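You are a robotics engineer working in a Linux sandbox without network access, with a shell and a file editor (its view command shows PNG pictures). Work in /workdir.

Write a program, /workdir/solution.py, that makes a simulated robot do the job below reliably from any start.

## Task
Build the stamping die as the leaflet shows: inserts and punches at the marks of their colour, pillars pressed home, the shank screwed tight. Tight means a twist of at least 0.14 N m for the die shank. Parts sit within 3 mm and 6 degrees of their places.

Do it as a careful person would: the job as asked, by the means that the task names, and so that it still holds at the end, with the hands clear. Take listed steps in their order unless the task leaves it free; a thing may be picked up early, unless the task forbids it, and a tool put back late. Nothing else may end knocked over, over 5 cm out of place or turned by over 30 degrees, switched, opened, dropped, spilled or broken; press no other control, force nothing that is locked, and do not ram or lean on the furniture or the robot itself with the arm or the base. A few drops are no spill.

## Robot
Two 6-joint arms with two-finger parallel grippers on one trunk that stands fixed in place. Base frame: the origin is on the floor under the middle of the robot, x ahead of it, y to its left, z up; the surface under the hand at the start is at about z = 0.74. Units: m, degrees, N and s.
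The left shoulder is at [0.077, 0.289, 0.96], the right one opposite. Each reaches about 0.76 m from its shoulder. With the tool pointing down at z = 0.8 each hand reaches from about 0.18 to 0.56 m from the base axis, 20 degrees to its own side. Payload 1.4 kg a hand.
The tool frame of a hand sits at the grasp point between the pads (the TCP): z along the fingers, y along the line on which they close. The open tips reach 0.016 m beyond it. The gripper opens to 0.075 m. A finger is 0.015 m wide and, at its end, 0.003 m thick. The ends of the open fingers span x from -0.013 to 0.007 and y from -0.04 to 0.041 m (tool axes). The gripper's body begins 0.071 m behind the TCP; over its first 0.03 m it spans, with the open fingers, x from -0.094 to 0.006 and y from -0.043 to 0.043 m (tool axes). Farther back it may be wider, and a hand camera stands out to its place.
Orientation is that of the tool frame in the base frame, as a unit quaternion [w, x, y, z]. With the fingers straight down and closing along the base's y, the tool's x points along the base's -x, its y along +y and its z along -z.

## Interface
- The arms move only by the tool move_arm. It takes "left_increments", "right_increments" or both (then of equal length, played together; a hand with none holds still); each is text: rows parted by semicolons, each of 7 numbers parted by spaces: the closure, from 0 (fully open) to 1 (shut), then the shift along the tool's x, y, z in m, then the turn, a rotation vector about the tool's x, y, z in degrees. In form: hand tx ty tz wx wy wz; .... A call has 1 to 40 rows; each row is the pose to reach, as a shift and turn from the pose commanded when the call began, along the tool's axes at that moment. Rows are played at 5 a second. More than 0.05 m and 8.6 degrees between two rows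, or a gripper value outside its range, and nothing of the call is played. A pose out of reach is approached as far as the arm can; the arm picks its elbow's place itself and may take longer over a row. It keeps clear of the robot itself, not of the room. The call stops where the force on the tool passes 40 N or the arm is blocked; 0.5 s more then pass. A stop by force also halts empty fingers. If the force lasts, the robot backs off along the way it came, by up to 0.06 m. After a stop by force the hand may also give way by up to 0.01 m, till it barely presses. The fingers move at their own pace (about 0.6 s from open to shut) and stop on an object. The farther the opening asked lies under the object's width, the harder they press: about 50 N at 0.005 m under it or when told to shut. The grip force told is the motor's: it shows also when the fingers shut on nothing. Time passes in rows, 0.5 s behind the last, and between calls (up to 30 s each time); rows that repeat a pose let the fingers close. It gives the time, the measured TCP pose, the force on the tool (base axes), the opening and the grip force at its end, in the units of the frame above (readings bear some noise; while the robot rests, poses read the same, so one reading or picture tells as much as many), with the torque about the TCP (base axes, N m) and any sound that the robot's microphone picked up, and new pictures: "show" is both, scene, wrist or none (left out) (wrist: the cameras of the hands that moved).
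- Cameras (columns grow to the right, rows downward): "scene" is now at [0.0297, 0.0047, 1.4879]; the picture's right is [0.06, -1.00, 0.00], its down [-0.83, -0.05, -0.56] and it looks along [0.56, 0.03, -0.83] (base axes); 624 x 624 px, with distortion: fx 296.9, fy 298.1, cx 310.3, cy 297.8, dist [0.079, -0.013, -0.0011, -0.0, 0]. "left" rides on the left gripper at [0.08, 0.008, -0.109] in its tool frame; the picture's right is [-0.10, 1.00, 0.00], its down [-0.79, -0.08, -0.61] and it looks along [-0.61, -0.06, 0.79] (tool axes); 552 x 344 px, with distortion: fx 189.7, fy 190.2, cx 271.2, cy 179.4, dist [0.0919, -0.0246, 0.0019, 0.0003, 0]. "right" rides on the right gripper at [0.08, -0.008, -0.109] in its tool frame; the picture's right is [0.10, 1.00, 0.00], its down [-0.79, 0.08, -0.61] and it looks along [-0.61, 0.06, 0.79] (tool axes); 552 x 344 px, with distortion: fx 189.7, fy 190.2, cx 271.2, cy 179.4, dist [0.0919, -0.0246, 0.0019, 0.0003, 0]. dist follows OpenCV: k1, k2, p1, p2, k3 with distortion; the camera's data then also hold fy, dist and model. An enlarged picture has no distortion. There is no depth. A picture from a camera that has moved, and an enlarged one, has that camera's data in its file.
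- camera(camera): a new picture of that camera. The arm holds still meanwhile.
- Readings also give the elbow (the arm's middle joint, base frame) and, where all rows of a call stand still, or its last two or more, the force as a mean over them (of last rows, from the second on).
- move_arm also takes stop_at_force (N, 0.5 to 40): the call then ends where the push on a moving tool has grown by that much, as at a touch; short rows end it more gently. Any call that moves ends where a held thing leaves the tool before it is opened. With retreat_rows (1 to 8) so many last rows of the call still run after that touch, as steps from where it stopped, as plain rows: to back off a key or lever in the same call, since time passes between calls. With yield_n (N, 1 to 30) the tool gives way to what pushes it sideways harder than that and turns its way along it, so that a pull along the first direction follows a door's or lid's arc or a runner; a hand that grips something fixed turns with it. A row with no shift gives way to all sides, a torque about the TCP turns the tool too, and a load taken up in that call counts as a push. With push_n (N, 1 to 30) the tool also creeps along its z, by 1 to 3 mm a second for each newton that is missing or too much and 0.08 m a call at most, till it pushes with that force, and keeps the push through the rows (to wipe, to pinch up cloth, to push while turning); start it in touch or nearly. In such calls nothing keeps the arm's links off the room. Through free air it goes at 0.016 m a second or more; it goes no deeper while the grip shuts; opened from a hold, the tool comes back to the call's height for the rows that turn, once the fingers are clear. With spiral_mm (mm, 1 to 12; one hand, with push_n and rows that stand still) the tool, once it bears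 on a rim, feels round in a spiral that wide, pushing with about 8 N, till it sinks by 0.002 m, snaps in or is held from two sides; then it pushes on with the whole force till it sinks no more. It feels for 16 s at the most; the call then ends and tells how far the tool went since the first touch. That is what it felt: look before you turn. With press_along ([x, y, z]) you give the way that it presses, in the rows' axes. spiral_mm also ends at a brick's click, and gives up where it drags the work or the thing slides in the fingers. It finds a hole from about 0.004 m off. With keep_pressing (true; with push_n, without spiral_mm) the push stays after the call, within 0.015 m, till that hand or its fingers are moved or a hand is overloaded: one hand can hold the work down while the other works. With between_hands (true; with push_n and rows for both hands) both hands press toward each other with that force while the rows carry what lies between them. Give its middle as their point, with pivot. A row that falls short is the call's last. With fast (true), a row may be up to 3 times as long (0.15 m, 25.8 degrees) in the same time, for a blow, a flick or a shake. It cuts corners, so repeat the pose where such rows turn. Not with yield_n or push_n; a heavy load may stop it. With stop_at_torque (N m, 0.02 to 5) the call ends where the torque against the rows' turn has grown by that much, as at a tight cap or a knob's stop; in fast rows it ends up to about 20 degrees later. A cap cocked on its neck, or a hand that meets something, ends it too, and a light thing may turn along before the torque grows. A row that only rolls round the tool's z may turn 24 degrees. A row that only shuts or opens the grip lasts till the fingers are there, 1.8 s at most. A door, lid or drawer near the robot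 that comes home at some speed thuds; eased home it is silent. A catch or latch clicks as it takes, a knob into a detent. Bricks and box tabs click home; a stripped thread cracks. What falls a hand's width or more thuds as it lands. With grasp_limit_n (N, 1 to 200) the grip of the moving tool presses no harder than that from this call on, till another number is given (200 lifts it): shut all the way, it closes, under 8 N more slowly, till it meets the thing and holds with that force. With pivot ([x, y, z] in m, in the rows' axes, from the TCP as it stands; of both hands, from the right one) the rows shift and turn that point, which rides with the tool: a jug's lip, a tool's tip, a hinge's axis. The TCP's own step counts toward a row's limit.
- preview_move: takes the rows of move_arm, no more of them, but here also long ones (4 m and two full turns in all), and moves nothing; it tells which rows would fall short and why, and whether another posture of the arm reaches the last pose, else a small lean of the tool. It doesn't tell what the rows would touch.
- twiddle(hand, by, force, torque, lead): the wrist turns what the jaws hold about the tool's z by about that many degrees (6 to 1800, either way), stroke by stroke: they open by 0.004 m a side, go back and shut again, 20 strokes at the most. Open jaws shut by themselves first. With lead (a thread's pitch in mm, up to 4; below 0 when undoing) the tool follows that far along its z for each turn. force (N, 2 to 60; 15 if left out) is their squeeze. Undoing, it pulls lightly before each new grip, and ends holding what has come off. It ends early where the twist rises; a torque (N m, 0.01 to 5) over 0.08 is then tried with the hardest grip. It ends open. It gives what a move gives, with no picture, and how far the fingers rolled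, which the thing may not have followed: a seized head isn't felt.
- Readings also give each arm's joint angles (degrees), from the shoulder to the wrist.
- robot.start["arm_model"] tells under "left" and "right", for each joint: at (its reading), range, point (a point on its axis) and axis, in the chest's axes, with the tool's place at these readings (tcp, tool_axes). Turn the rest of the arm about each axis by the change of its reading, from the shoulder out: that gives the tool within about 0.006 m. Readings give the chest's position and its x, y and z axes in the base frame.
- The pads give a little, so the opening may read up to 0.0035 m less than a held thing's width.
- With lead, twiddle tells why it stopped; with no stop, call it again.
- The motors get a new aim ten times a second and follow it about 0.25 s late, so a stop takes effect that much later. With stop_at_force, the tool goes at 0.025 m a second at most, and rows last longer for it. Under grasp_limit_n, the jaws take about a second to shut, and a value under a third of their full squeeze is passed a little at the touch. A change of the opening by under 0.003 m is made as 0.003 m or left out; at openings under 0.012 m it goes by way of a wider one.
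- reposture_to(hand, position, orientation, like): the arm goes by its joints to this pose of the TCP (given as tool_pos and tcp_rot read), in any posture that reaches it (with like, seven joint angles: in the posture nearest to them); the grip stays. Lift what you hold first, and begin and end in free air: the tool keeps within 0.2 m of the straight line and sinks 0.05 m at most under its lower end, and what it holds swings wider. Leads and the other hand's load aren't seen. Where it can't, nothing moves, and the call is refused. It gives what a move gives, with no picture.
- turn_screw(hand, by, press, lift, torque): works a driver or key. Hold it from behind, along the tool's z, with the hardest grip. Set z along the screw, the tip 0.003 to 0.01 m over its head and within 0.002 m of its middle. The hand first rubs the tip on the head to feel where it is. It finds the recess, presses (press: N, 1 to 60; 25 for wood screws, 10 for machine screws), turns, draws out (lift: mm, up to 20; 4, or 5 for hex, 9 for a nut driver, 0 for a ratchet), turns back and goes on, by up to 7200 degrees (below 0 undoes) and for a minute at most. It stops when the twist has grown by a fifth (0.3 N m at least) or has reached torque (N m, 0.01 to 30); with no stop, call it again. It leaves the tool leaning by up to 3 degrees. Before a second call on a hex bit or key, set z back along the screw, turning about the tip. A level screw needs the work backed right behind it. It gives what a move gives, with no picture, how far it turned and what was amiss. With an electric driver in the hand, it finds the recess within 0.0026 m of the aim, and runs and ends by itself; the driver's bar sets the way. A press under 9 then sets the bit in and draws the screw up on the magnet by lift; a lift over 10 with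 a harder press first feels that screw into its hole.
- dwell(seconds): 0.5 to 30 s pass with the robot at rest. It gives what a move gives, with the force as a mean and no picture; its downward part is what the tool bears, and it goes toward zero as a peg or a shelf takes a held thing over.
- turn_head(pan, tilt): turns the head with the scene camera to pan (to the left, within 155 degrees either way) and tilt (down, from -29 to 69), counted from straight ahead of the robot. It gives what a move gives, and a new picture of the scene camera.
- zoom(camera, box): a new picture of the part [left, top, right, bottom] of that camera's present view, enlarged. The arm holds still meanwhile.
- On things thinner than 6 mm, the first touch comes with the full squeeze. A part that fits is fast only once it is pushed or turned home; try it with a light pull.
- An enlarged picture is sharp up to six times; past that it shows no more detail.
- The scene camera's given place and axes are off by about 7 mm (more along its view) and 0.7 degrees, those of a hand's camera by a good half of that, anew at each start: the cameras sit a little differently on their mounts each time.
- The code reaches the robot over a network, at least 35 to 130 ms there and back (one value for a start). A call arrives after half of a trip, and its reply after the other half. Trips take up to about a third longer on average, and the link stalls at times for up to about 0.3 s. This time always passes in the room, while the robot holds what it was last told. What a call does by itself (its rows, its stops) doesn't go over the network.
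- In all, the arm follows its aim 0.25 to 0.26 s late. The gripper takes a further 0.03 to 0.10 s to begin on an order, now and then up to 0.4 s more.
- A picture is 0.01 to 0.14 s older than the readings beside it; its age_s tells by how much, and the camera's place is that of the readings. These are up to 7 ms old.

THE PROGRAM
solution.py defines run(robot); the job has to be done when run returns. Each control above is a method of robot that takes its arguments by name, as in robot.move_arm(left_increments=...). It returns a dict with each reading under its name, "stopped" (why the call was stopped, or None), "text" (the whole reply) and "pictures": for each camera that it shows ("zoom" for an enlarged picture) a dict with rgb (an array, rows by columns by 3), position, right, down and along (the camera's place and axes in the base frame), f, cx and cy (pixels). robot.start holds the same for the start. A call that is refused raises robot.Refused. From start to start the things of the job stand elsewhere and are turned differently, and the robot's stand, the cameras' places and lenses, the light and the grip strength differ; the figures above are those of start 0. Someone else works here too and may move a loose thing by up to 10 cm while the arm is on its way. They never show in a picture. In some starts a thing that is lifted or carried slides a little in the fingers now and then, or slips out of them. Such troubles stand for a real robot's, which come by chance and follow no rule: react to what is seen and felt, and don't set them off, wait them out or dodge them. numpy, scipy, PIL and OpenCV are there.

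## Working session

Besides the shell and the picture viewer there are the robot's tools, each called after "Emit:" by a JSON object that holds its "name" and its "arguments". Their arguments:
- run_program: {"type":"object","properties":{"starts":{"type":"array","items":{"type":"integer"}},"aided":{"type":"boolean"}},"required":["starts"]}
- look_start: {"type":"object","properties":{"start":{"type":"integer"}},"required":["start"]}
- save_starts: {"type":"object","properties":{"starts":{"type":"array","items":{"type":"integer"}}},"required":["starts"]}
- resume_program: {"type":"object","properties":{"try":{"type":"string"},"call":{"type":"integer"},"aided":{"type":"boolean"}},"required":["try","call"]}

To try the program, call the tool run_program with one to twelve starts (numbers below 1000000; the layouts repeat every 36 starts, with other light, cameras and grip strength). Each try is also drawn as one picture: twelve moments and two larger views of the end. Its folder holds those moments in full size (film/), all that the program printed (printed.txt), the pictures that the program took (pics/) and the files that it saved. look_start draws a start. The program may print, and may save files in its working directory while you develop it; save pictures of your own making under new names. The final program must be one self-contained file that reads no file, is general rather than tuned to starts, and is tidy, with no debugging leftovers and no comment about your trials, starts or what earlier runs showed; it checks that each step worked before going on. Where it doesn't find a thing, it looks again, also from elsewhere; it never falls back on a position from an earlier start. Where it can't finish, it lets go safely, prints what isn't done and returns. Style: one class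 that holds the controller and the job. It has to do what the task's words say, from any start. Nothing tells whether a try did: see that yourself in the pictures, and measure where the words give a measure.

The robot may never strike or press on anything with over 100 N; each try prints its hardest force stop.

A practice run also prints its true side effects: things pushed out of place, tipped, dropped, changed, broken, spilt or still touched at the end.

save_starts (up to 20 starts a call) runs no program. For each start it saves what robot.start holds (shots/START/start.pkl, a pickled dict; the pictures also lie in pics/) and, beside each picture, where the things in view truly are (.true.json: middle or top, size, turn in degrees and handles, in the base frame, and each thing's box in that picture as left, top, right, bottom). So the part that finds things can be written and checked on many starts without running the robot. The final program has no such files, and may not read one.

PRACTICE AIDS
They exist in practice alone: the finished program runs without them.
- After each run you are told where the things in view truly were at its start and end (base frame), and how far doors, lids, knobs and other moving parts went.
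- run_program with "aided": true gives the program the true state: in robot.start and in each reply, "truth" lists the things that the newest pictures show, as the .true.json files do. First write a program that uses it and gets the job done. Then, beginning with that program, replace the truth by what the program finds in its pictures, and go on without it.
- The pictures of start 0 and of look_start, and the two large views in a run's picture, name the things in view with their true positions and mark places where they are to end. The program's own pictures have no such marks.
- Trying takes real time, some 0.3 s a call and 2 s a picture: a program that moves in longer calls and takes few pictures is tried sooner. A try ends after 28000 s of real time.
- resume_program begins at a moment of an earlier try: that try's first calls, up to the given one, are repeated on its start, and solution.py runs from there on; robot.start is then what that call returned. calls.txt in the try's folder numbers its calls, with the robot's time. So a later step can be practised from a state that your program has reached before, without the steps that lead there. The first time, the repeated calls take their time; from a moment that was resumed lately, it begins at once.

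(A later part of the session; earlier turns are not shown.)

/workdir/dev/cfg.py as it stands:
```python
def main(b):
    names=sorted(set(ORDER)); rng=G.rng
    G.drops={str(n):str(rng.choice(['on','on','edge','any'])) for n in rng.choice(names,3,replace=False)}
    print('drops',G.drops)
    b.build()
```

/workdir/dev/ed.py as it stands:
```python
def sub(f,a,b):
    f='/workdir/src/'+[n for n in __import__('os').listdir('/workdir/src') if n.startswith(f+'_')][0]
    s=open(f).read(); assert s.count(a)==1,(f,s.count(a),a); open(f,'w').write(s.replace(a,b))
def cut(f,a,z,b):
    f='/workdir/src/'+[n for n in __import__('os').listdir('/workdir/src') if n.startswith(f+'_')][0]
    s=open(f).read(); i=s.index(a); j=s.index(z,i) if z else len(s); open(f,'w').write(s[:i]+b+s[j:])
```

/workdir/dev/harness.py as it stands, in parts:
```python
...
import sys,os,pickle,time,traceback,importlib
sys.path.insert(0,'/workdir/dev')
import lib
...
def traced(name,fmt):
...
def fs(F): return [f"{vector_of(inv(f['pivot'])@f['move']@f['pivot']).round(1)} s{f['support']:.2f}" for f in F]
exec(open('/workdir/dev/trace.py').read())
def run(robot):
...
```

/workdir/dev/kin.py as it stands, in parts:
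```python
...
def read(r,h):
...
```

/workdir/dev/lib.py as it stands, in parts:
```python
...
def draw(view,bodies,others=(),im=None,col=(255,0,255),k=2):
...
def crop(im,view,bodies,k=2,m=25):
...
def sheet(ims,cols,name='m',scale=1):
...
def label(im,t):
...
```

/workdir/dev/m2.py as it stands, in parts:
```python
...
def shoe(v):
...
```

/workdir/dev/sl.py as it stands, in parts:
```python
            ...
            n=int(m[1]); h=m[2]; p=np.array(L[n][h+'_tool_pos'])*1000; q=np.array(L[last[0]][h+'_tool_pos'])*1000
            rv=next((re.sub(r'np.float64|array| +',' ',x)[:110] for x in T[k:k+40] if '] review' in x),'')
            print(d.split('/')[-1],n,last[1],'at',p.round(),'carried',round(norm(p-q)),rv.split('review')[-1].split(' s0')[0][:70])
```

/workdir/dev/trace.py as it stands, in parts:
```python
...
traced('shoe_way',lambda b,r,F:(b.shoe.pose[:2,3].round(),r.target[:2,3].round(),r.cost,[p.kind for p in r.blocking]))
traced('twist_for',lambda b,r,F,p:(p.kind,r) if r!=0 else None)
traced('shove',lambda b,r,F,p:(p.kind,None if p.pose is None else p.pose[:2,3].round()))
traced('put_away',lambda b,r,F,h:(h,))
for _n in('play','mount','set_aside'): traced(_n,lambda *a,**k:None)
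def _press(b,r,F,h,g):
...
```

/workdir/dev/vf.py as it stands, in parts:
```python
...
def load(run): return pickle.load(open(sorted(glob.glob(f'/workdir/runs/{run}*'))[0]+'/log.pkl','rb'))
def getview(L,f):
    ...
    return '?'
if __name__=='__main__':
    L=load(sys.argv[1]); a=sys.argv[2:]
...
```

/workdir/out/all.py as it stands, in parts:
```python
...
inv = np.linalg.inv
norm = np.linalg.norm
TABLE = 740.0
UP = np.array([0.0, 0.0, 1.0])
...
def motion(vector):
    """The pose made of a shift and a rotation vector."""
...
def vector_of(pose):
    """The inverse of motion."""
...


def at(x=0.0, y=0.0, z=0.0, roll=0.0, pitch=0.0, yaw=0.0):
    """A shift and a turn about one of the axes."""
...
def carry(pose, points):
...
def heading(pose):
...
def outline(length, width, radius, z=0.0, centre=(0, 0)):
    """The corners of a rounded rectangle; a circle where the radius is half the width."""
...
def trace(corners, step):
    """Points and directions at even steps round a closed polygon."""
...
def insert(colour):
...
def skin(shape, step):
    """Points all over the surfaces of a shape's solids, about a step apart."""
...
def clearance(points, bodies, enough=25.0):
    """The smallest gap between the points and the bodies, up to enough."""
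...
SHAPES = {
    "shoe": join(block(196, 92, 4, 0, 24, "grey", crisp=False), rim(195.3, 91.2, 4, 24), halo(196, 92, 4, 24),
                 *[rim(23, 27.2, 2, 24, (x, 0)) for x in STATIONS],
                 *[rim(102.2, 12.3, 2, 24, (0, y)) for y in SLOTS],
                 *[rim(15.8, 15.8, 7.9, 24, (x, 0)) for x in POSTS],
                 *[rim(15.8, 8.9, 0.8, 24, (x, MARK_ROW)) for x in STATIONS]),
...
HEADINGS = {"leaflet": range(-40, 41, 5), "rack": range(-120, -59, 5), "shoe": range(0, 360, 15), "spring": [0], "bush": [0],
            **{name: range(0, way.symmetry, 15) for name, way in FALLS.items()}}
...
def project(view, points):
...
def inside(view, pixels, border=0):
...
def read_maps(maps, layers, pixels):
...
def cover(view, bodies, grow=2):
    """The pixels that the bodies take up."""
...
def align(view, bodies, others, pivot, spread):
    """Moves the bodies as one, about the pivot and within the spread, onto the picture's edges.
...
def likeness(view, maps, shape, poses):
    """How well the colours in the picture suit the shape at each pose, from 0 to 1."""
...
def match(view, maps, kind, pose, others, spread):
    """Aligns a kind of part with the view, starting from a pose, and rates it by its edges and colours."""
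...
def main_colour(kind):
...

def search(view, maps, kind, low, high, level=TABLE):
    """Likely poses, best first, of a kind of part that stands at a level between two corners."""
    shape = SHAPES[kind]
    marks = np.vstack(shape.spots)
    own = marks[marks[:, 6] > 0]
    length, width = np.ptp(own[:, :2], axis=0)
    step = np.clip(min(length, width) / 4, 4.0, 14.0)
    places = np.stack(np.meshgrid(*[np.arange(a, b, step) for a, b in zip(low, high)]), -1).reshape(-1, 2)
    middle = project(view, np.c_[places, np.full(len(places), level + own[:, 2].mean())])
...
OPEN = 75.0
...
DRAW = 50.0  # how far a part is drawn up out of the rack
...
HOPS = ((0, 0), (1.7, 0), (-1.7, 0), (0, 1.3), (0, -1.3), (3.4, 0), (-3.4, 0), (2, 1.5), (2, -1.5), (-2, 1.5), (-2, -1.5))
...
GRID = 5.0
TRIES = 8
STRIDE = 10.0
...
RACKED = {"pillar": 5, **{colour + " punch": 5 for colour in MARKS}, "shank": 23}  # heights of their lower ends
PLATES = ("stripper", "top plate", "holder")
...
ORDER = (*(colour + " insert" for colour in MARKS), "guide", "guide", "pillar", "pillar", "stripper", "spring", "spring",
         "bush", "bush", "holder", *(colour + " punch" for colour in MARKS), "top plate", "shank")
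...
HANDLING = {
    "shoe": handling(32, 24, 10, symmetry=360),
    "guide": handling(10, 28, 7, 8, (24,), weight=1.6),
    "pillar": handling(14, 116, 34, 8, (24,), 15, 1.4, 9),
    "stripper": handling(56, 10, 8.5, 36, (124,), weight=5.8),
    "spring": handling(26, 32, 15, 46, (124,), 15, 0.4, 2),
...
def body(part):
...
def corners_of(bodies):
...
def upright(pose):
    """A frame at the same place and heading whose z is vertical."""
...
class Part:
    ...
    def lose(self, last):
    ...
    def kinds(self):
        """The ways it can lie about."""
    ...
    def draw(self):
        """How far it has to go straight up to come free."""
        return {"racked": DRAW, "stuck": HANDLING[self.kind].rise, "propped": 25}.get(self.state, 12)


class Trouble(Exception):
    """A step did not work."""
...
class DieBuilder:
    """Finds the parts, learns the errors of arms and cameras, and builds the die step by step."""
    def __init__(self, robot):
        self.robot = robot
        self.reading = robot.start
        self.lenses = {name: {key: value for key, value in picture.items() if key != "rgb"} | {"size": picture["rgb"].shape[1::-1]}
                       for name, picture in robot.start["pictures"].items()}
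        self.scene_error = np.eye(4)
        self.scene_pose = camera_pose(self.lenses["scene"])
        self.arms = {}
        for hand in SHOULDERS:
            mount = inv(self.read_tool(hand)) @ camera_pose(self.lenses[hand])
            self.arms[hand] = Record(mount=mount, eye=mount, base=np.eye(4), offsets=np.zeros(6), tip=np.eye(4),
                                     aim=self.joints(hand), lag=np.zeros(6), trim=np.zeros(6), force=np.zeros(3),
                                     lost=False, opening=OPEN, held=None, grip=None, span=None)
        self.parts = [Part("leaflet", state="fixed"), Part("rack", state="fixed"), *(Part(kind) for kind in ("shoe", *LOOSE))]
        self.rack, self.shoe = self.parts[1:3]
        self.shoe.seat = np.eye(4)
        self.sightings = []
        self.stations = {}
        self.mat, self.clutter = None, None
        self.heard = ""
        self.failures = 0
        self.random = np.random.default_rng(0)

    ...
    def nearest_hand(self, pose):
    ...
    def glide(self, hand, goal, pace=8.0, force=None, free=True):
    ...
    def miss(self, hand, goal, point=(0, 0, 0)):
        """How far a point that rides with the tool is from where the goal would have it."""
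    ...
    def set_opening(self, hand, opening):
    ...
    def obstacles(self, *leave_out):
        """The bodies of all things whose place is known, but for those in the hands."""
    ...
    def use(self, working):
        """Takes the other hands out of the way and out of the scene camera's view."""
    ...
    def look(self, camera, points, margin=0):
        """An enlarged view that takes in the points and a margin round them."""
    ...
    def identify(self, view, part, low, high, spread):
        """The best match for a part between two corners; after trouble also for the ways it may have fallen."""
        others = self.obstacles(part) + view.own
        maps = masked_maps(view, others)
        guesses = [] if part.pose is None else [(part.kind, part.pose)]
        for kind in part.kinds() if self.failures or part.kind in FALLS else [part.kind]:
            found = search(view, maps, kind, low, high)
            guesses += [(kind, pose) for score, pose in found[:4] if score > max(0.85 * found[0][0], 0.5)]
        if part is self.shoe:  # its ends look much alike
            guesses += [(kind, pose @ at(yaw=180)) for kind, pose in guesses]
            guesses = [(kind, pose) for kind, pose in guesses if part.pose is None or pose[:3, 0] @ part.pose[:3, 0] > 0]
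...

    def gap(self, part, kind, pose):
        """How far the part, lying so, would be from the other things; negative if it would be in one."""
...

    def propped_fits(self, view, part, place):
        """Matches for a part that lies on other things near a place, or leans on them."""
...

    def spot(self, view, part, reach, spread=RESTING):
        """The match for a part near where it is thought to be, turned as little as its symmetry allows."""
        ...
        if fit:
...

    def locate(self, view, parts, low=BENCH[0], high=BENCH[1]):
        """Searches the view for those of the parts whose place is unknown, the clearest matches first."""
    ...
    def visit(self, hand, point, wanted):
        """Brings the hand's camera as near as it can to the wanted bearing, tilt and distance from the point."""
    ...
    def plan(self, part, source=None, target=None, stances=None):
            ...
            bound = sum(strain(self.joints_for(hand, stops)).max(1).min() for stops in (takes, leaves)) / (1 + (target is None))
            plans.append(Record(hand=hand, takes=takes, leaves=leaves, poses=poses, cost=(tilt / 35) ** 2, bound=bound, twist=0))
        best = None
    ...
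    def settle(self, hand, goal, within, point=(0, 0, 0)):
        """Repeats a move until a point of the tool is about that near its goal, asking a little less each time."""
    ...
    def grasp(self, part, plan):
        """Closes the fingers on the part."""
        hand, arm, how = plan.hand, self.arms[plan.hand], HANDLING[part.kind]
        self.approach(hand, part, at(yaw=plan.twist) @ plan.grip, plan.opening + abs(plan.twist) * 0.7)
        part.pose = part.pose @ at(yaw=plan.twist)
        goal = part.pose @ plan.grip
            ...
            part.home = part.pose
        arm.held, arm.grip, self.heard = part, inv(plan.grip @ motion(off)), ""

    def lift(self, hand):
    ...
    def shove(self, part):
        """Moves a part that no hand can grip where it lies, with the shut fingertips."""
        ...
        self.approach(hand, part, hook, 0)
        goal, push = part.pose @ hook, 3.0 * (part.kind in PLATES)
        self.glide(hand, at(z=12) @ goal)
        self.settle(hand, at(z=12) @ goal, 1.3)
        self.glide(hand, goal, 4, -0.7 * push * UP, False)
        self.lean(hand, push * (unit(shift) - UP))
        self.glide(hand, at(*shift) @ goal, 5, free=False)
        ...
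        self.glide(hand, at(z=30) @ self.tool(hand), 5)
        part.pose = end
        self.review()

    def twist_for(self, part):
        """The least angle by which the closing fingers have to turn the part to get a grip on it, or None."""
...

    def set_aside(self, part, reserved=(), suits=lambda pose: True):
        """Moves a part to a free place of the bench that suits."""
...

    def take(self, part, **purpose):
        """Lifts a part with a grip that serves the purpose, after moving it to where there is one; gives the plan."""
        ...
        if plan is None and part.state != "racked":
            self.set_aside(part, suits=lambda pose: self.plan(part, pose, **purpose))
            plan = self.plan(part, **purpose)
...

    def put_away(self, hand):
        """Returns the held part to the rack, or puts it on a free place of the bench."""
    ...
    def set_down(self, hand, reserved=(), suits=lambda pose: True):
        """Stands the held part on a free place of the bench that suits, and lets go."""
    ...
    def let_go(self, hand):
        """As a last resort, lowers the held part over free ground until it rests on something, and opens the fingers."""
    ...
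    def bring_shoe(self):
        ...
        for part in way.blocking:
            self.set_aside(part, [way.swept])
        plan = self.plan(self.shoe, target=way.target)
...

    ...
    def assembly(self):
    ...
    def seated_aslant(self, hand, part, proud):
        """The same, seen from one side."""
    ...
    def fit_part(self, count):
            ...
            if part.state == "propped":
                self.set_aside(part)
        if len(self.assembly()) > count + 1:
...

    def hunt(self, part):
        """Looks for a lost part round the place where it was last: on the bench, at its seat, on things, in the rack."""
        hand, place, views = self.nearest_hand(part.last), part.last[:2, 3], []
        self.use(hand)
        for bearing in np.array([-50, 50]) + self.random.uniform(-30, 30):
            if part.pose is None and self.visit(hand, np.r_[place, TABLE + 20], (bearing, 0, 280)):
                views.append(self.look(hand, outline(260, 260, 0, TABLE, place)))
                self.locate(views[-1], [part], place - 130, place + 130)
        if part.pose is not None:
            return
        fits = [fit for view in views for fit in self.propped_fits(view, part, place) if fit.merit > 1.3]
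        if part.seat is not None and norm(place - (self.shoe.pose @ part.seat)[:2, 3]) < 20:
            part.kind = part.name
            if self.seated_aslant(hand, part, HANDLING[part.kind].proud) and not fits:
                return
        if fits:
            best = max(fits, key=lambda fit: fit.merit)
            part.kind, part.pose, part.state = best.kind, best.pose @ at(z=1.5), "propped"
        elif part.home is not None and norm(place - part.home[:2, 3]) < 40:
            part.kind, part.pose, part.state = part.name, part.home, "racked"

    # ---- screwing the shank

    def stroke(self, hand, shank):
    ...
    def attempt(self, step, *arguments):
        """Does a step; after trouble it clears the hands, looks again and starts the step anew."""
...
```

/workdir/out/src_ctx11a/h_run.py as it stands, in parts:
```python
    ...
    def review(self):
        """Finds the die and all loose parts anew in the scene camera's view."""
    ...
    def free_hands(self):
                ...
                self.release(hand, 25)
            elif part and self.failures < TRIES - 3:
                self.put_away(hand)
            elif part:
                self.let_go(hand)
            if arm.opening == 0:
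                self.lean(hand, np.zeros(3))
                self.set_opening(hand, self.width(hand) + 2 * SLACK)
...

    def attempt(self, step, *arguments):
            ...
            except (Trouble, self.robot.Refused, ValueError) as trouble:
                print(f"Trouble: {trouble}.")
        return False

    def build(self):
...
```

```bash
cd /workdir; cat > dev/e6.py <<'E'
from ed import *
cut('c','def search(',None,'''def wire_score(view, shape, poses):
    """How strong the picture's edges are along all edges of the shape, for each pose."""
    edges = np.vstack(shape.edges)
    edges = edges[::len(edges) // 70 + 1]
    pixels = project(view, carry(poses, edges[:, :3]))
    along = project(view, carry(poses, edges[:, :3] + edges[:, 3:])) - pixels
    layers = np.round(np.arctan2(along[..., 0], -along[..., 1]) * 8 / np.pi).astype(int) % 8
    return read_maps(view.soft, layers, pixels).mean(-1)


def search(sights, kind, low, high, rests=None):
    """Likely poses, best first, of a kind of part between two corners, from views with their colour maps.

    It stands on the table, or else it may lean, at the heights that rests gives for each place.
    """
    shape = SHAPES[kind]
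    marks = np.vstack(shape.spots)
    own = marks[marks[:, 6] > 0]
    length, width = np.ptp(own[:, :2], axis=0)
    step = np.clip(min(length, width) / 4, 4.0, 14.0)
    places = np.stack(np.meshgrid(*[np.arange(a, b, step) for a, b in zip(low, high)], [TABLE]), -1).reshape(-1, 3)
    places = rests(places) if rests else places
    coarse, middle = [], own[:, 2].mean() * UP
    for view, maps in sights:
        scale = view.focal / norm(view.pose[:3, 3] - [*(np.add(low, high) / 2), TABLE])
        window = int(np.clip(width, 16, 90) * scale) + 1
        near = cv2.blur(np.float32(maps[main_colour(kind)] > 0.35 + 0.15 * (not rests)), (window, window))
        pixels = project(view, places + middle)
        places = places[np.where(inside(view, pixels), read_maps(near[None], 0, pixels) > 0.12, len(sights) > 1)]
        brush = np.ones((int((step + length / 16) * scale) | 1,) * 2, np.uint8)
        coarse.append((view, np.stack([0.7 * cv2.dilate(layer, brush) + 0.3 * layer for layer in maps])))
    if not len(places):
        return []

    def rate(poses, sights, wired):
        return np.concatenate([np.mean([
            likeness(view, maps, shape, poses[k:k + 500]) + (wired and WIRE * wire_score(view, shape, poses[k:k + 500]))
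            for view, maps in sights], 0) for k in range(0, len(poses), 500)])

    states = np.vstack([np.c_[places, np.full(len(places), yaw)] for yaw in HEADINGS.get(kind, range(0, 180, 15))])
    poses = at(*states.T[:3], yaw=states[:, 3])
    scores, seeds = rate(poses, coarse, bool(rests)), []
    apart, least = max(2.5 * step, length / 4), 0.7 * scores.max()
    while len(seeds) < 30 and scores.max() > least:
        seeds.append(poses[scores.argmax()])
        scores[(np.abs(states - states[scores.argmax()]) < [apart, apart, apart, 38]).all(1)] = 0
    seeds, random = np.array(seeds), np.random.default_rng(0)
    spread = np.array([max(step, length / 6), max(step, width / 6), *np.multiply((6, 20, 20), bool(rests)), 15])
    pivot = at(*middle)
    for share in np.repeat((0.8, 0.6, 0.8, 0.4, 0.6, 0.3, 0.15, 0.06), 3 if rests else 1):
        steps = share * spread * random.normal(size=(60, 6)) * (random.random((60, 6)) < 0.6)
        trials = seeds[:, None] @ pivot @ motion(np.vstack([np.zeros(6), steps])) @ inv(pivot)
        scores = rate(trials.reshape(-1, 4, 4), sights, bool(rests)).reshape(len(seeds), -1)
        seeds = trials[np.arange(len(seeds)), scores.argmax(1)]
    order = np.argsort(-scores.max(1))
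    return list(zip(scores.max(1)[order], seeds[order]))


WIRE = 1.0

''')
sub('e','found = search(view, maps, kind, low, high)','found = search([(view, maps)], kind, low, high)')
cut('e','    def propped_fits(','    def spot(','''    def rests(self, places, part):
        """The places at each height at which the part could lie on the things there, or stick in them."""
        reach = np.ptp(corners_of([(SHAPES[part.name], at())]), axis=0)
        cloud = np.vstack([carry(pose, skin(shape, 10)) for shape, pose in self.obstacles(part) if shape is not SHAPES["leaflet"]])
        gaps = norm(places[:, None, :2] - cloud[:, :2], axis=2)
        tops = [np.where(gaps < radius, cloud[:, 2], TABLE).max(1) for radius in (7, reach.max() / 2 + 7)]
        depth = 60 if part.name in RACKED or part.name in ("spring", "bush", *PLATES) else 18
        levels = np.arange(TABLE, tops[1].max() + 6, 6)
        rows, columns = np.nonzero((levels > tops[0][:, None] - depth) & (levels < tops[1][:, None] + 6) & (tops[1] > TABLE)[:, None])
        return np.c_[places[rows, :2], levels[columns]]

    def telling_maps(self, view, part):
        """Colour maps in which what is known says little for the part, and all that is not its colour counts as table."""
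        colour, maps = main_colour(part.name), view.colours.copy()
        for other in sorted((other for other in self.parts if other.pose is not None), key=lambda other: other.pose[2, 3]):
            mask = cover(view, [body(other)])
            maps[colour, mask] = view.colours[colour, mask] * (0.5 if main_colour(other.kind) == colour else 1)
        maps[0] = np.maximum(maps[0], 1 - maps[colour])
        maps[:, cover(view, view.own)] = 0.4
        return maps

    def propped_fits(self, views, part, place):
        """Matches, over several views, for a part that lies on other things near a place, leans on them or sticks in them."""
        sights, known = [(view, self.telling_maps(view, part)) for view in views], self.obstacles()
        for view in views:
            view.soft = np.stack([cv2.GaussianBlur(layer, (0, 0), 2.0) * 2 for layer in view.edges])
        for kind in dict.fromkeys([part.name] + part.kinds()):
            guesses = [pose for _, pose in search(sights, kind, place - 90, place + 90, lambda places: self.rests(places, part))[:3]]
            for pose in guesses:
                for spread in (3, 3, 3, 6, 6, 6), (1.5, 1.5, 1.5, 2, 2, 2):
                    fits = [match(view, maps, kind, pose, known + view.own, spread) for view, maps in sights]
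                    weights = [fit.information * fit.support + 1e-3 * np.eye(6) for fit in fits]
                    pose = pose @ motion(np.linalg.solve(sum(weights), sum(
                        weight @ vector_of(inv(pose) @ fit.pose) for weight, fit in zip(weights, fits))))
                yield Record(kind=kind, pose=pose, merit=np.mean([fit.merit for fit in fits]), fits=fits)

''')
E
cd dev; python3 e6.py; cd ..; python3 dev/lib.py; cat > dev/hp.py <<'E'
"""offline hunts"""
import sys; sys.path.insert(0,'/workdir/dev')
import vf,off,lib,time,re
from lib import *
lib.align=vf._align if hasattr(vf,'_align') else lib.align
import harness; lib.align=harness._align
def case(run,c):
    import os
    b=off.load(run,c); L=vf.load(run); V=[]
    line=next(l for l in open(f'/workdir/runs/{run}/trace.txt') if '] hunt' in l and int(l[1:].split()[0])>=c); end=int(line[1:].split()[0])
    for k,v in enumerate(L['views']):
        if c<v['call']<=end and v['camera']!='scene':
            f=next(f for f in L['fits'] if f['view']==k)
            if f['by']!='match': continue
            w=vf.getview(L,f); w.own=f['others'][-3:]; V.append(w)
    p=next(p for p in b.parts if p.pose is None and p.last is not None)
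    return b,p,V,line
if __name__=='__main__':
  ims=[]
  for a in sys.argv[1:]:
    run,c=a.split(':'); b,p,V,line=case(run,int(c)); t=time.time()
    F=sorted(b.propped_fits(V,p,p.last[:2,3]),key=lambda f:-f.merit)
    print(a,len(V),round(time.time()-t),'s',re.sub(r'array| +',' ',line.split('true')[-1])[:90].strip())
    for f in F[:3]: print('   ',f.kind,corners_of([(SHAPES[f.kind],f.pose)]).mean(0).round(),'tilt',round(np.degrees(np.arccos(f.pose[2,2]))),round(f.merit,2),[round(float(x.support),2) for x in f.fits],'gap',round(b.gap(p,f.kind,f.pose)),flush=True)
    for v in V[:2]:
        if F: ims.append(label(cv2.resize(crop(draw(v,[(SHAPES[F[0].kind],F[0].pose)],b.obstacles()+v.own),v,[(SHAPES[F[0].kind],F[0].pose)],2,90),(400,330)),a[4:]))
  sheet(ims,4)
E
python3 dev/hp.py 048_start53:628 048_start53:646 048_start44:613 048_start44:629 048_start47:239 048_start47:293 048_start40:525 048_start40:305
```

```text
048_start53:628 2 5 s [( ([362., 32., 838.]), 86, 634)]
    red punch on its side [356.  47. 840.] tilt 13 1.5 [0.77, 0.5] gap -3
    red punch on its side [357.  47. 838.] tilt 8 1.5 [0.69, 0.52] gap -3
    red punch on its face [356.  47. 841.] tilt 1 1.5 [0.67, 0.62] gap 1
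048_start53:646 2 5 s [( ([362., 32., 838.]), 86, 652)]
    red punch on its face [358.  52. 842.] tilt 4 1.59 [0.59, 0.64] gap -1
    red punch on its face [358.  52. 842.] tilt 4 1.56 [0.62, 0.64] gap 0
    red punch on its face [358.  52. 842.] tilt 4 1.54 [0.58, 0.64] gap -1
048_start44:613 2 6 s [( ([309., 7., 810.]), 1, 620)]
    blue punch [315.   7. 830.] tilt 6 1.74 [0.83, 0.71] gap 2
    blue punch [315.   7. 831.] tilt 7 1.67 [0.77, 0.69] gap 2
    blue punch [315.   7. 831.] tilt 7 1.66 [0.75, 0.69] gap 2
048_start44:629 2 7 s [( ([309., 7., 810.]), 1, 635)]
    blue punch [315.   9. 823.] tilt 2 1.79 [0.9, 0.76] gap -4
    blue punch [315.   9. 823.] tilt 2 1.77 [0.88, 0.75] gap -4
    blue punch [316.   9. 823.] tilt 3 1.77 [0.9, 0.72] gap -4
048_start47:239 2 7 s [( ([519., 515., 754.]), 0, 248), ( ([314., 13., 774.]), 39, 248)]
    guide on its side [311.  17. 776.] tilt 55 1.81 [0.84, 0.93] gap -7
    guide on its side [311.  17. 776.] tilt 55 1.81 [0.84, 0.93] gap -7
    guide [311.  17. 776.] tilt 34 1.79 [0.86, 0.94] gap -7
048_start47:293 2 7 s [( ([519., 515., 754.]), 0, 298), ( ([356., 12., 773.]), 25, 298)]
    guide [351.  10. 775.] tilt 27 1.61 [0.85, 0.68] gap -10
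    guide [351.  10. 776.] tilt 24 1.6 [0.84, 0.66] gap -9
    guide [350.  10. 778.] tilt 31 1.54 [0.74, 0.65] gap -5
048_start40:525 2 6 s [( ([ 490., -147., 778.]), 3, 531)]
    yellow punch [ 492. -141.  794.] tilt 7 1.84 [0.88, 0.84] gap -14
    yellow punch [ 492. -142.  794.] tilt 9 1.79 [0.83, 0.79] gap -14
    yellow punch [ 493. -141.  793.] tilt 8 1.76 [0.8, 0.74] gap -14
048_start40:305 2 1 s [( ([378., 374., 753.]), 6, 311)]
    stripper [380. 377. 752.] tilt 3 1.6 [0.65, 0.66] gap -3
    stripper [380. 377. 752.] tilt 3 1.6 [0.65, 0.65] gap -3
    stripper [380. 377. 752.] tilt 3 1.6 [0.65, 0.65] gap -3
```

View /workdir/out/m.png

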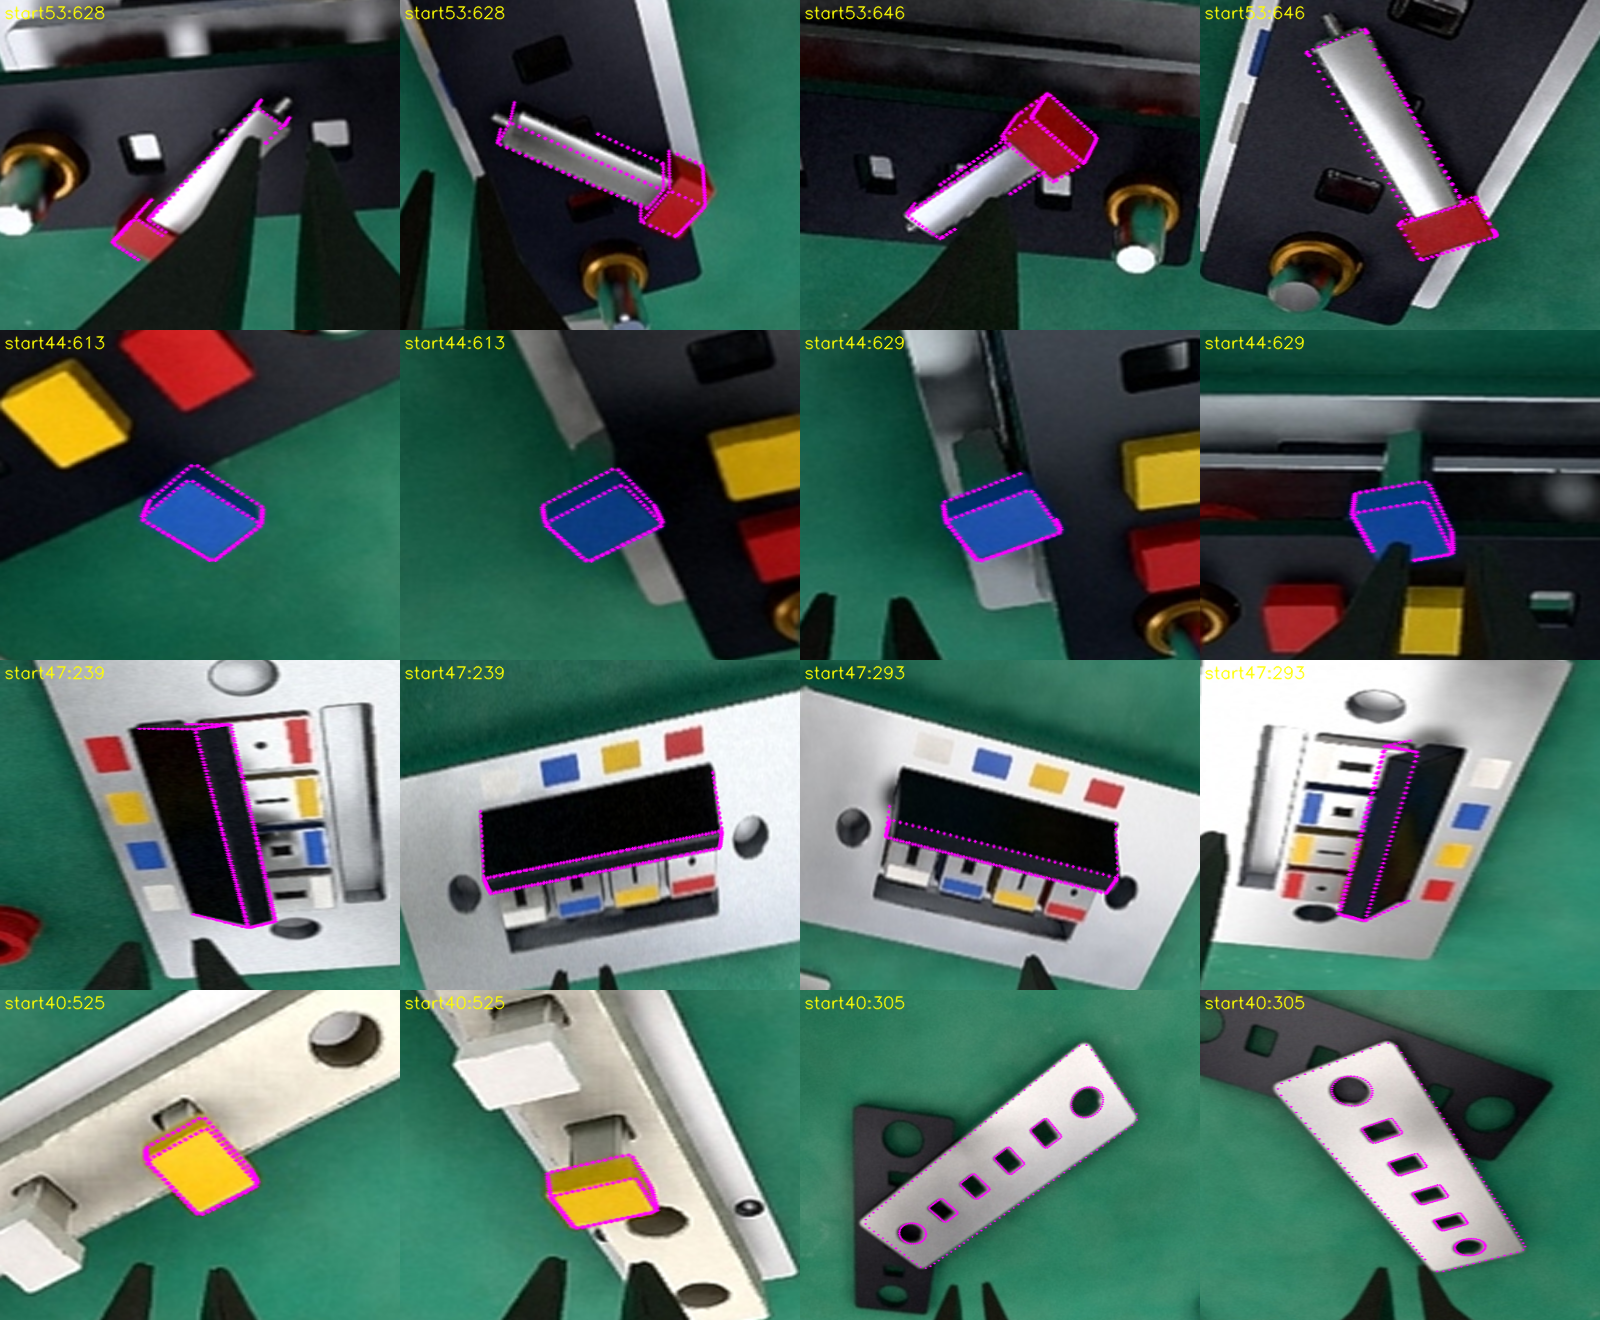

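```bash
cd /workdir; cat > dev/e7.py <<'E'
from ed import *
sub('c','(wired and WIRE * wire_score(','(wired and wire_score(')
sub('c','''

WIRE = 1.0

''','''

''')
cut('e','    def rests(','    def spot(','''    def rests(self, places, part):
        """The places at each height at which the part could lie on the things there, or stick in them."""
        size = np.ptp(corners_of([(SHAPES[part.name], at())]), axis=0).max()
        cloud = np.vstack([carry(pose, skin(shape, 10)) for shape, pose in self.obstacles() if shape is not SHAPES["leaflet"]])
        gaps = norm(places[:, None, :2] - cloud[:, :2], axis=2)
        under, beside = (np.where(gaps < radius, cloud[:, 2], TABLE).max(1)[:, None] for radius in (7, size / 2 + 7))
        levels = np.arange(TABLE, beside.max() + 6, 6)
        rows, columns = np.nonzero((levels > under - HANDLING[part.name].rise) & (levels < beside + 6) & (beside > TABLE))
        return np.c_[places[rows, :2], levels[columns]]

    def telling_maps(self, view, part):
        """Colour maps in which known things say little for the part, and all that is not its colour counts as table."""
        colour, maps = main_colour(part.name), view.colours.copy()
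        for other in sorted((other for other in self.parts if other.pose is not None), key=lambda other: other.pose[2, 3]):
            mask = cover(view, [body(other)])
            maps[colour, mask] = view.colours[colour, mask] * (0.5 if main_colour(other.kind) == colour else 1)
        maps[0] = np.maximum(maps[0], 1 - maps[colour])
        maps[:, cover(view, view.own)] = 0.4
        return maps

    def propped_fits(self, views, part, place):
        """Matches, over several views, for a part that lies on other things near a place, leans on them or sticks in them."""
        known = self.obstacles()
        landmarks = [body(other) for other in (self.assembly() if norm(place - self.shoe.pose[:2, 3]) < 150 else [])]
        for view in views:
            view.soft = np.stack([2 * cv2.GaussianBlur(layer, (0, 0), 2.0) for layer in view.edges])
            fit = landmarks and align(view, landmarks, view.own, self.shoe.pose @ at(z=40), (2.5, 2.5, 2.5, 0.6, 0.6, 0.5))
            if fit and fit.support > 0.4:
                view.pose = inv(fit.move) @ view.pose
        sights = [(view, self.telling_maps(view, part)) for view in views]
        for kind in dict.fromkeys([part.name] + part.kinds()):
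            for _, pose in search(sights, kind, place - 90, place + 90, lambda places: self.rests(places, part))[:3]:
                for spread in (3, 3, 3, 6, 6, 6), (1.5, 1.5, 1.5, 2, 2, 2):
                    fits = [match(view, maps, kind, pose, known + view.own, spread) for view, maps in sights]
                    weights = [fit.information * fit.support + 1e-3 * np.eye(6) for fit in fits]
                    pose = pose @ motion(np.linalg.solve(sum(weights), sum(
                        weight @ vector_of(inv(pose) @ fit.pose) for weight, fit in zip(weights, fits))))
                yield Record(kind=kind, pose=pose, merit=np.mean([fit.merit for fit in fits]) - 0.2 * (1 - pose[2, 2]), fits=fits)

''')
cut('g','    def hunt(','    # ---- screwing','''    def hunt(self, part):
        """Looks for a lost part round the place where it was last: on the bench, at its seat, on or in other things."""
        hand, place, views = self.nearest_hand(part.last), part.last[:2, 3], []
        self.use(hand)
        self.set_opening(hand, OPEN)
        for bearing in np.array([-60, 0, 60]) + self.random.uniform(-20, 20):
            if part.pose is None and self.visit(hand, np.r_[place, TABLE + 40], (bearing, 0, 250)):
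                views.append(self.look(hand, outline(260, 260, 0, TABLE, place)))
                self.locate(views[-1], [part], place - 130, place + 130)
        if part.pose is not None or not views:
            return
        best = max(self.propped_fits(views, part, place), key=lambda fit: fit.merit, default=Record(merit=0, pose=part.last))
        where = best.pose[:3, 3] if best.merit > 1.3 else part.last[:3, 3]
        if part.seat is not None and norm((where - (self.shoe.pose @ part.seat)[:3, 3])[:2]) < 10:
            part.kind = part.name
            if self.seated_aslant(hand, part, HANDLING[part.kind].proud):
                return
        if best.merit > 1.3:
            part.kind, part.pose, part.state = best.kind, best.pose, "propped"
        if part.home is not None and part.state != "stuck" and norm(where - part.home[:3, 3]) < 8:
            part.kind, part.pose, part.state = part.name, part.home, "racked"

''')
sub('d','''        return {"racked": DRAW, "stuck": HANDLING[self.kind].rise, "propped": 25}.get(self.state, 12)''',
'''        return {"racked": DRAW, "loose": 12}.get(self.state, max(HANDLING[self.kind].rise, 25))''')
cut('f','    def twist_for(','    def take(','''    def twists(self, part):
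        """Turns, the least first, that the closing fingers can give a part: about its upright axis, or toward level."""
        points, obstacles, how = skin(SHAPES[part.kind], 10), self.obstacles(part), HANDLING[part.kind]
        yield at()
        if part.state == "propped":
            pinch, level = at(z=how.height - how.depth / 2), vector_of(inv(part.pose) @ upright(part.pose))
            yield from pinch @ motion(np.outer((0.5, 1), level)) @ inv(pinch)
        for yaw in (15, -15, 30, -30, 50, -50)[:6 if part.name == "guide" else 4 * ("insert" in part.name)]:
            if clearance(carry(part.pose @ at(yaw=np.linspace(0, yaw, 5)), points), obstacles) > 2:
                yield at(yaw=yaw)

    def plan_pickup(self, part):
        """Any way to pick the part up, or None."""
        for twist in [] if part.pose is None else self.twists(part):
            plan = self.plan(part, part.pose @ twist)
            if plan:
                plan.twist = twist
                return plan
        return None

    def pick_up(self, part):
        """Lifts a part with any grip, after a shove if need be; gives the hand."""
        plan = self.plan_pickup(part)
        if plan is None:
            self.shove(part)
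            plan = self.plan_pickup(part)
        if plan is None:
            raise Trouble(f"the {part.name} cannot be reached")
        self.grasp(part, plan)
        self.lift(plan.hand)
        return plan.hand

''')
sub('f','self.set_aside(part, suits=lambda pose: self.plan(part, pose, **purpose))','self.set_down(self.pick_up(part), suits=lambda pose: self.plan(part, pose, **purpose))')
sub('f','self.set_aside(part, [way.swept])','self.set_down(self.pick_up(part), [way.swept])')
sub('g','self.set_aside(part)','self.put_away(self.pick_up(part))')
sub('f','bound=bound, twist=0)','bound=bound, twist=at())')
sub('f','''at(yaw=plan.twist) @ plan.grip, plan.opening + abs(plan.twist) * 0.7)
        part.pose = part.pose @ at(yaw=plan.twist)''','''plan.twist @ plan.grip, plan.opening + abs(heading(plan.twist)) * 0.7)
        part.pose = part.pose @ plan.twist''')
E
cd dev; python3 e7.py; cd ..; python3 dev/lib.py; python3 - <<'E'
import re
s=open('/workdir/dev/trace.py').read()
s=s.replace("traced('twist_for',lambda b,r,F,p:(p.kind,r) if r!=0 else None)","traced('plan_pickup',lambda b,r,F,p:(p.kind,'twist_for',r and vector_of(r.twist)[3:].round()) if not r or abs(vector_of(r.twist)).max()>1 else None)")
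s=s.replace("('play','mount','set_aside')","('play','mount','pick_up')")
s+='''
_pf=DieBuilder.propped_fits
def _p(b,V,p,place):
    F=sorted(_pf(b,V,p,place),key=lambda f:-f.merit)
    for f in F[:2]: tr('PROP',f.kind,corners_of([(SHAPES[f.kind],f.pose)]).mean(0).round(),'tilt',round(np.degrees(np.arccos(f.pose[2,2]))),round(f.merit,2),[round(float(x.support),2) for x in f.fits])
    return F
DieBuilder.propped_fits=_p
'''
open('/workdir/dev/trace.py','w').write(s)
E
sed -i 's/hunt |DROP/hunt |PROP|DROP/' dev/sm; python3 dev/hp.py 048_start53:628 048_start53:646 048_start44:613 048_start44:629 048_start47:239 048_start47:293 048_start40:525 048_start40:305 | cut -c1-120
```

```text
Traceback (most recent call last):
  File "/workdir/dev/hp.py", line 22, in <module>
    F=sorted(b.propped_fits(V,p,p.last[:2,3]),key=lambda f:-f.merit)
             ~~~~~~~~~~~~~~^^^^^^^^^^^^^^^^^^
  File "<string>", line 82, in _p
  File "/workdir/dev/harness.py", line 43, in tr
    TR.write(f'[{G.b.robot.n} t{G.b.reading["time_s"]:.0f} f{len(G.fits)}] '+' '.join(str(np.round(x,2) if isinstance(x,(float,np.floating)) else x) for x in a)+'\n'); TR.flush()
    ^^^^^^^^
AttributeError: 'NoneType' object has no attribute 'write'
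```

```bash
cd /workdir; sed -i 's/^import harness; lib.align=harness._align/import harness; lib.align=harness._align; harness.tr=lambda *a:None/' dev/hp.py; python3 dev/hp.py 048_start53:628 048_start53:646 048_start44:613 048_start44:629 048_start47:239 048_start47:293 048_start40:525 048_start40:305 | cut -c1-120; cat > dev/cfg.py <<'E'
STATE='048_start47/state_239.pkl'
def main(b):
    b.failures=1
    for k in range(4,6): b.attempt(b.fit_part,k)
E
```

```text
048_start53:628 2 6 s [( ([362., 32., 838.]), 86, 634)]
    red punch on its face [358.  49. 840.] tilt 0 1.57 [0.69, 0.66] gap 1
    red punch on its side [358.  49. 839.] tilt 14 1.53 [0.74, 0.51] gap -4
    red punch on its side [358.  50. 838.] tilt 11 1.5 [0.66, 0.51] gap -5
048_start53:646 2 6 s [( ([362., 32., 838.]), 86, 652)]
    red punch on its face [358.  50. 839.] tilt 1 1.59 [0.69, 0.58] gap -1
    red punch on its face [358.  50. 839.] tilt 1 1.56 [0.67, 0.58] gap -1
    red punch on its face [359.  50. 839.] tilt 6 1.54 [0.62, 0.59] gap -5
048_start44:613 2 7 s [( ([309., 7., 810.]), 1, 620)]
    blue punch [315.   7. 828.] tilt 3 1.81 [0.88, 0.79] gap 0
    blue punch [315.   8. 828.] tilt 1 1.77 [0.88, 0.81] gap 0
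    blue punch [315.   8. 828.] tilt 3 1.76 [0.88, 0.77] gap -1
048_start44:629 2 8 s [( ([309., 7., 810.]), 1, 635)]
    blue punch [316.   8. 828.] tilt 2 1.82 [0.91, 0.83] gap 0
    blue punch [316.   8. 828.] tilt 1 1.82 [0.9, 0.84] gap 0
    blue punch [316.   8. 828.] tilt 2 1.82 [0.92, 0.81] gap 0
048_start47:239 2 8 s [( ([519., 515., 754.]), 0, 248), ( ([314., 13., 774.]), 39, 248)]
    guide [311.  16. 777.] tilt 35 1.75 [0.85, 0.93] gap -5
    guide [311.  16. 777.] tilt 35 1.75 [0.85, 0.93] gap -5
    guide [311.  16. 777.] tilt 35 1.75 [0.85, 0.93] gap -5
048_start47:293 2 7 s [( ([519., 515., 754.]), 0, 298), ( ([356., 12., 773.]), 25, 298)]
    guide [353.  12. 776.] tilt 26 1.6 [0.85, 0.69] gap -10
    guide [352.  12. 777.] tilt 30 1.57 [0.77, 0.7] gap -6
    guide [353.  12. 775.] tilt 26 1.55 [0.78, 0.69] gap -12
048_start40:525 2 6 s [( ([ 490., -147., 778.]), 3, 531)]
    yellow punch [ 492. -141.  794.] tilt 7 1.84 [0.88, 0.84] gap -14
    yellow punch [ 492. -142.  794.] tilt 9 1.79 [0.83, 0.79] gap -14
    yellow punch [ 493. -141.  793.] tilt 8 1.75 [0.8, 0.74] gap -14
048_start40:305 2 1 s [( ([378., 374., 753.]), 6, 311)]
    stripper [380. 377. 752.] tilt 3 1.6 [0.65, 0.66] gap -3
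    stripper [380. 377. 752.] tilt 3 1.6 [0.65, 0.65] gap -3
    stripper [380. 377. 752.] tilt 3 1.6 [0.65, 0.65] gap -3
```

```bash
cd /workdir; ALL=1 dev/tg 048_start44 300 362 150 | grep -v TEXT | head -70; ALL=1 dev/tg 048_start53 550 580 150 | head -30
```

```text
[300 t567 f288] review [] [] [ 2.4 -1.6 -0.3 -0.1 0.2 0.1] s0.72 11
[300 t567 f288] twist_for stripper None
[302 t588 f288] travel [ 0.4 -0.1 0.1] 
[303 t588 f291] find_closely stripper [313.6 120.5 741.1] [0.9, 0.9, 0.9]
[304 t590 f291] glide [ 1. -1.2 0.7] 34.8
[305 t591 f291] glide [ 0.8 -1.5 0.6] 34.8
[306 t592 f291] glide [0.4 0.7 0.3] 34.5
[307 t594 f291] glide [-0.8 0.3 4.2] C 26.4
[308 t595 f291] lean [ 1.87 2.35 -3. ] [378.4 114. 766.6] [-2.9, -1.0, 4.5]
[309 t598 f291] glide [ 4.5 9. -5.2] C 16.9
[310 t598 f291] lean [0. 0. 0.] [412.9 159.1 757. ] [1.2, -0.1, 1.1]
[311 t600 f291] glide [-0.3 0.6 -0.9] 46.1
[313 t609 f291] travel [ 0.4 -0.2 1.6] 
[316 t609 f298] review [] [] [-0. -0. -0. -0.1 0.2 0. ] s0.73 7
[316 t609 f298] shove stripper [346. 138.]
[318 t619 f298] travel [-1.3 1. -0.9] 
[319 t619 f301] !! find_closely the stripper is not where it was
[320 t621 f301] glide [ 0. -0.7 -0.2] C 86.7
[322 t629 f301] travel [0.3 0.2 1.6] 
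[322 t629 f301] free_hands
[325 t629 f309] review [] [] [-0. 0. -0.1 -0.1 0.2 -0. ] s0.73 8
[325 t629 f309] twist_for stripper None
[327 t647 f309] travel [-1.2 -0.5 -1.9] 
[328 t647 f313] find_closely stripper [317.4 122. 740.7] [0.86, 0.86, 0.86, 0.19]
[329 t649 f313] glide [-0.5 0.1 0. ] 32.3
[330 t651 f313] glide [-2.1 1.1 7.2] C 27.5
[331 t652 f313] lean [ 2.99 -0.29 -3. ] [387.3 118.2 769. ] [-1.8, 0.8, 0.6]
[333 t658 f313] glide [12.5 1.6 -1.5] C 18.8
[334 t659 f313] lean [0. 0. 0.] [522.3 108.5 759.5] [0.4, -0.7, 0.5]
[335 t661 f313] glide [ 0.6 0.1 -0.7] 48.8
[337 t670 f313] travel [-0.7 -1.2 -0.1] 
[340 t670 f325] review [] [] [ 0. -0. -0. -0.1 0.2 0. ] s0.73 12
[340 t670 f325] shove stripper [317. 124.]
[340 t670 f325] twist_for stripper None
[340 t670 f325] !! set_aside the stripper cannot be reached
[341 t673 f325] lean [0. 0. 0.] [ 128.8 589. 1000.4] [0.3, -0.2, -0.3]
[342 t674 f325] free_hands
[345 t674 f333] review [] [] [-0.1 -0. -0.1 -0.1 0.2 -0. ] s0.73 8
[345 t674 f333] twist_for stripper None
[347 t692 f333] travel [ 0.5 -0.4 -0.7] 
[348 t692 f337] find_closely stripper [317.4 121.7 740.8] [0.82, 0.82, 0.82, 0.4]
[349 t694 f337] glide [-0.4 -0.5 0. ] 30.3
[350 t695 f337] glide [ 1.7 -1.4 1.2] C 19.5
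[351 t696 f337] lean [ 2.99 -0.29 -3. ] [379.1 121. 760.1] [-2.7, 0.6, 3.2]
[353 t703 f337] glide [ 5.3 -1.9 6.9] C 25.1
[354 t704 f337] lean [0. 0. 0.] [510.1 105.3 766.1] [0.2, -0.1, 0.7]
[355 t706 f337] glide [ 0.9 -0.1 0.4] 56.5
[357 t714 f337] travel [-1.5 -0.4 0.7] 
[360 t714 f345] review [] [] [-0.1 0. -0.2 -0.1 0.2 0. ] s0.73 8
[360 t714 f345] shove stripper [442. 110.]
[362 t725 f345] travel [ 0.6 -1.2 0. ] 
[550 t1028 f489] see_die [ 0.6 0.3 0.5 -0.1 0.6 0. ] s0.78
[550 t1028 f490] seated bush True [-0.3 0.4 -0.1 -0.1 -0.1 -0. ] s0.76
[550 t1028 f490] == STEP fit_part 12 True fail 0
[550 t1028 f490] twist_for holder None
[553 t1042 f490] travel [-0.3 0.2 0.5] 
[554 t1046 f490] travel [1.1 2.4 3. ] 
[555 t1046 f495] find_closely holder [599.1 642.8 740.8] [0.75, 0.75, 0.76, 0.75, 0.75]
[557 t1049 f495] glide [-1.1 -0.4 -0.5] 27.7
[558 t1050 f495] glide [-0.5 0.2 -0.1] C 16.0
[559 t1051 f495] lean [-2.96 -0.46 -3. ] [530.5 672.1 754.9] [0.4, -0.9, 3.3]
[560 t1054 f495] glide [3.5 2.5 5.5] C 21.6
[561 t1055 f495] lean [0. 0. 0.] [490.8 662.8 763.3] [-0.3, -0.2, 1.1]
[562 t1057 f495] glide [ 0.2 0.8 -1.5] 51.8
[563 t1062 f495] travel [0.4 0.1 1.6] 
[566 t1062 f498] review [] [] [-0.3 -0.1 1.8 -0.1 0.2 -0.2] s0.80 3
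[566 t1062 f498] shove holder [553. 649.]
[567 t1068 f498] travel [-0.1 0.2 -0.9] 
[568 t1068 f502] !! find_closely the holder is not where it was
[569 t1070 f502] glide [-0.8 -0.3 -3.1] C 82.0
[570 t1074 f502] travel [-0.2 0.3 0.6] 
[570 t1074 f502] free_hands
[573 t1074 f505] review [] [] [-0.7 0.1 1.7 -0.1 0.2 0. ] s0.80 3
[574 t1081 f505] travel [1.5 0.5 2.8] 
[575 t1081 f510] find_closely holder [571. 641.9 739.8] [0.7, 0.47, 0.46, 0.46, 0.47]
[576 t1083 f510] glide [-0.6 0. -0.5] 29.8
[577 t1084 f510] glide [ 0. -0.1 -1.3] 14.6
[578 t1086 f510] grasp holder w 55.9
[579 t1087 f510] glide [-1. -1.1 -4.8] 22.2
[579 t1087 f510] landing holder [364. 560. 740.] [ 45. 31. 143. -47. 12. 10.]
```

```bash
cd /workdir; cat > dev/e8.py <<'E'
from ed import *
sub('f','''        goal, push = part.pose @ hook, 3.0 * (part.kind in PLATES)
        self.glide(hand, at(z=12) @ goal)
        self.settle(hand, at(z=12) @ goal, 1.3)
        self.glide(hand, goal, 4, -0.7 * push * UP, False)
''','''        push = 3.0 * (part.kind in PLATES)
        for hop in HOPS[:5]:
            goal = part.pose @ at(*np.multiply(hop, 1.5)) @ hook
            self.glide(hand, at(z=12) @ goal, force=np.zeros(3))
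            self.settle(hand, at(z=12) @ goal, 1.0)
            self.glide(hand, goal, 4, -0.7 * push * UP, False)
            if self.miss(hand, goal)[2] < 3:
                break
''')
sub('f','''        part.pose = end
        self.review()''','''        part.lose(end)
        self.review()
        if part.pose is None:
            self.hunt(part)''')
sub('f','''arm.held, arm.grip, self.heard = part, inv(plan.grip @ motion(off)), ""''','''arm.held, arm.grip, arm.snags, self.heard = part, inv(plan.grip @ motion(off)), 0, ""''')
sub('d','held=None, grip=None, span=None)','held=None, grip=None, span=None, snags=0)')
sub('h','''            elif part and self.failures < TRIES - 3:
                self.put_away(hand)
            elif part:
                self.let_go(hand)
''','''            elif part:
                arm.snags += 1
                (self.put_away if arm.snags <= 3 else self.let_go)(hand)
''')
sub('d','TRIES = 8','TRIES = 12')
E
cd dev; python3 e8.py; cd ..; python3 dev/lib.py; cat > dev/cfg.py <<'E'
def main(b):
    names=sorted(set(ORDER)); rng=G.rng
    G.drops={str(n):'on' for n in rng.choice(names,6,replace=False)}
    print('drops',list(G.drops))
    b.build()
E
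sed -i 's/^                print(f"Trouble: {trouble}.")/&/' src/h_run.py; cat >> dev/trace.py <<'E'
import builtins
def _print(*a,**k):
    if not (a and str(a[0]).startswith('Trouble')): builtins.print(*a,**k)
    else: G.troubles=getattr(G,'troubles',0)+1; tr('TROUBLE',a[0][9:])
lib.print=_print
E
```

```text
(no output)
```

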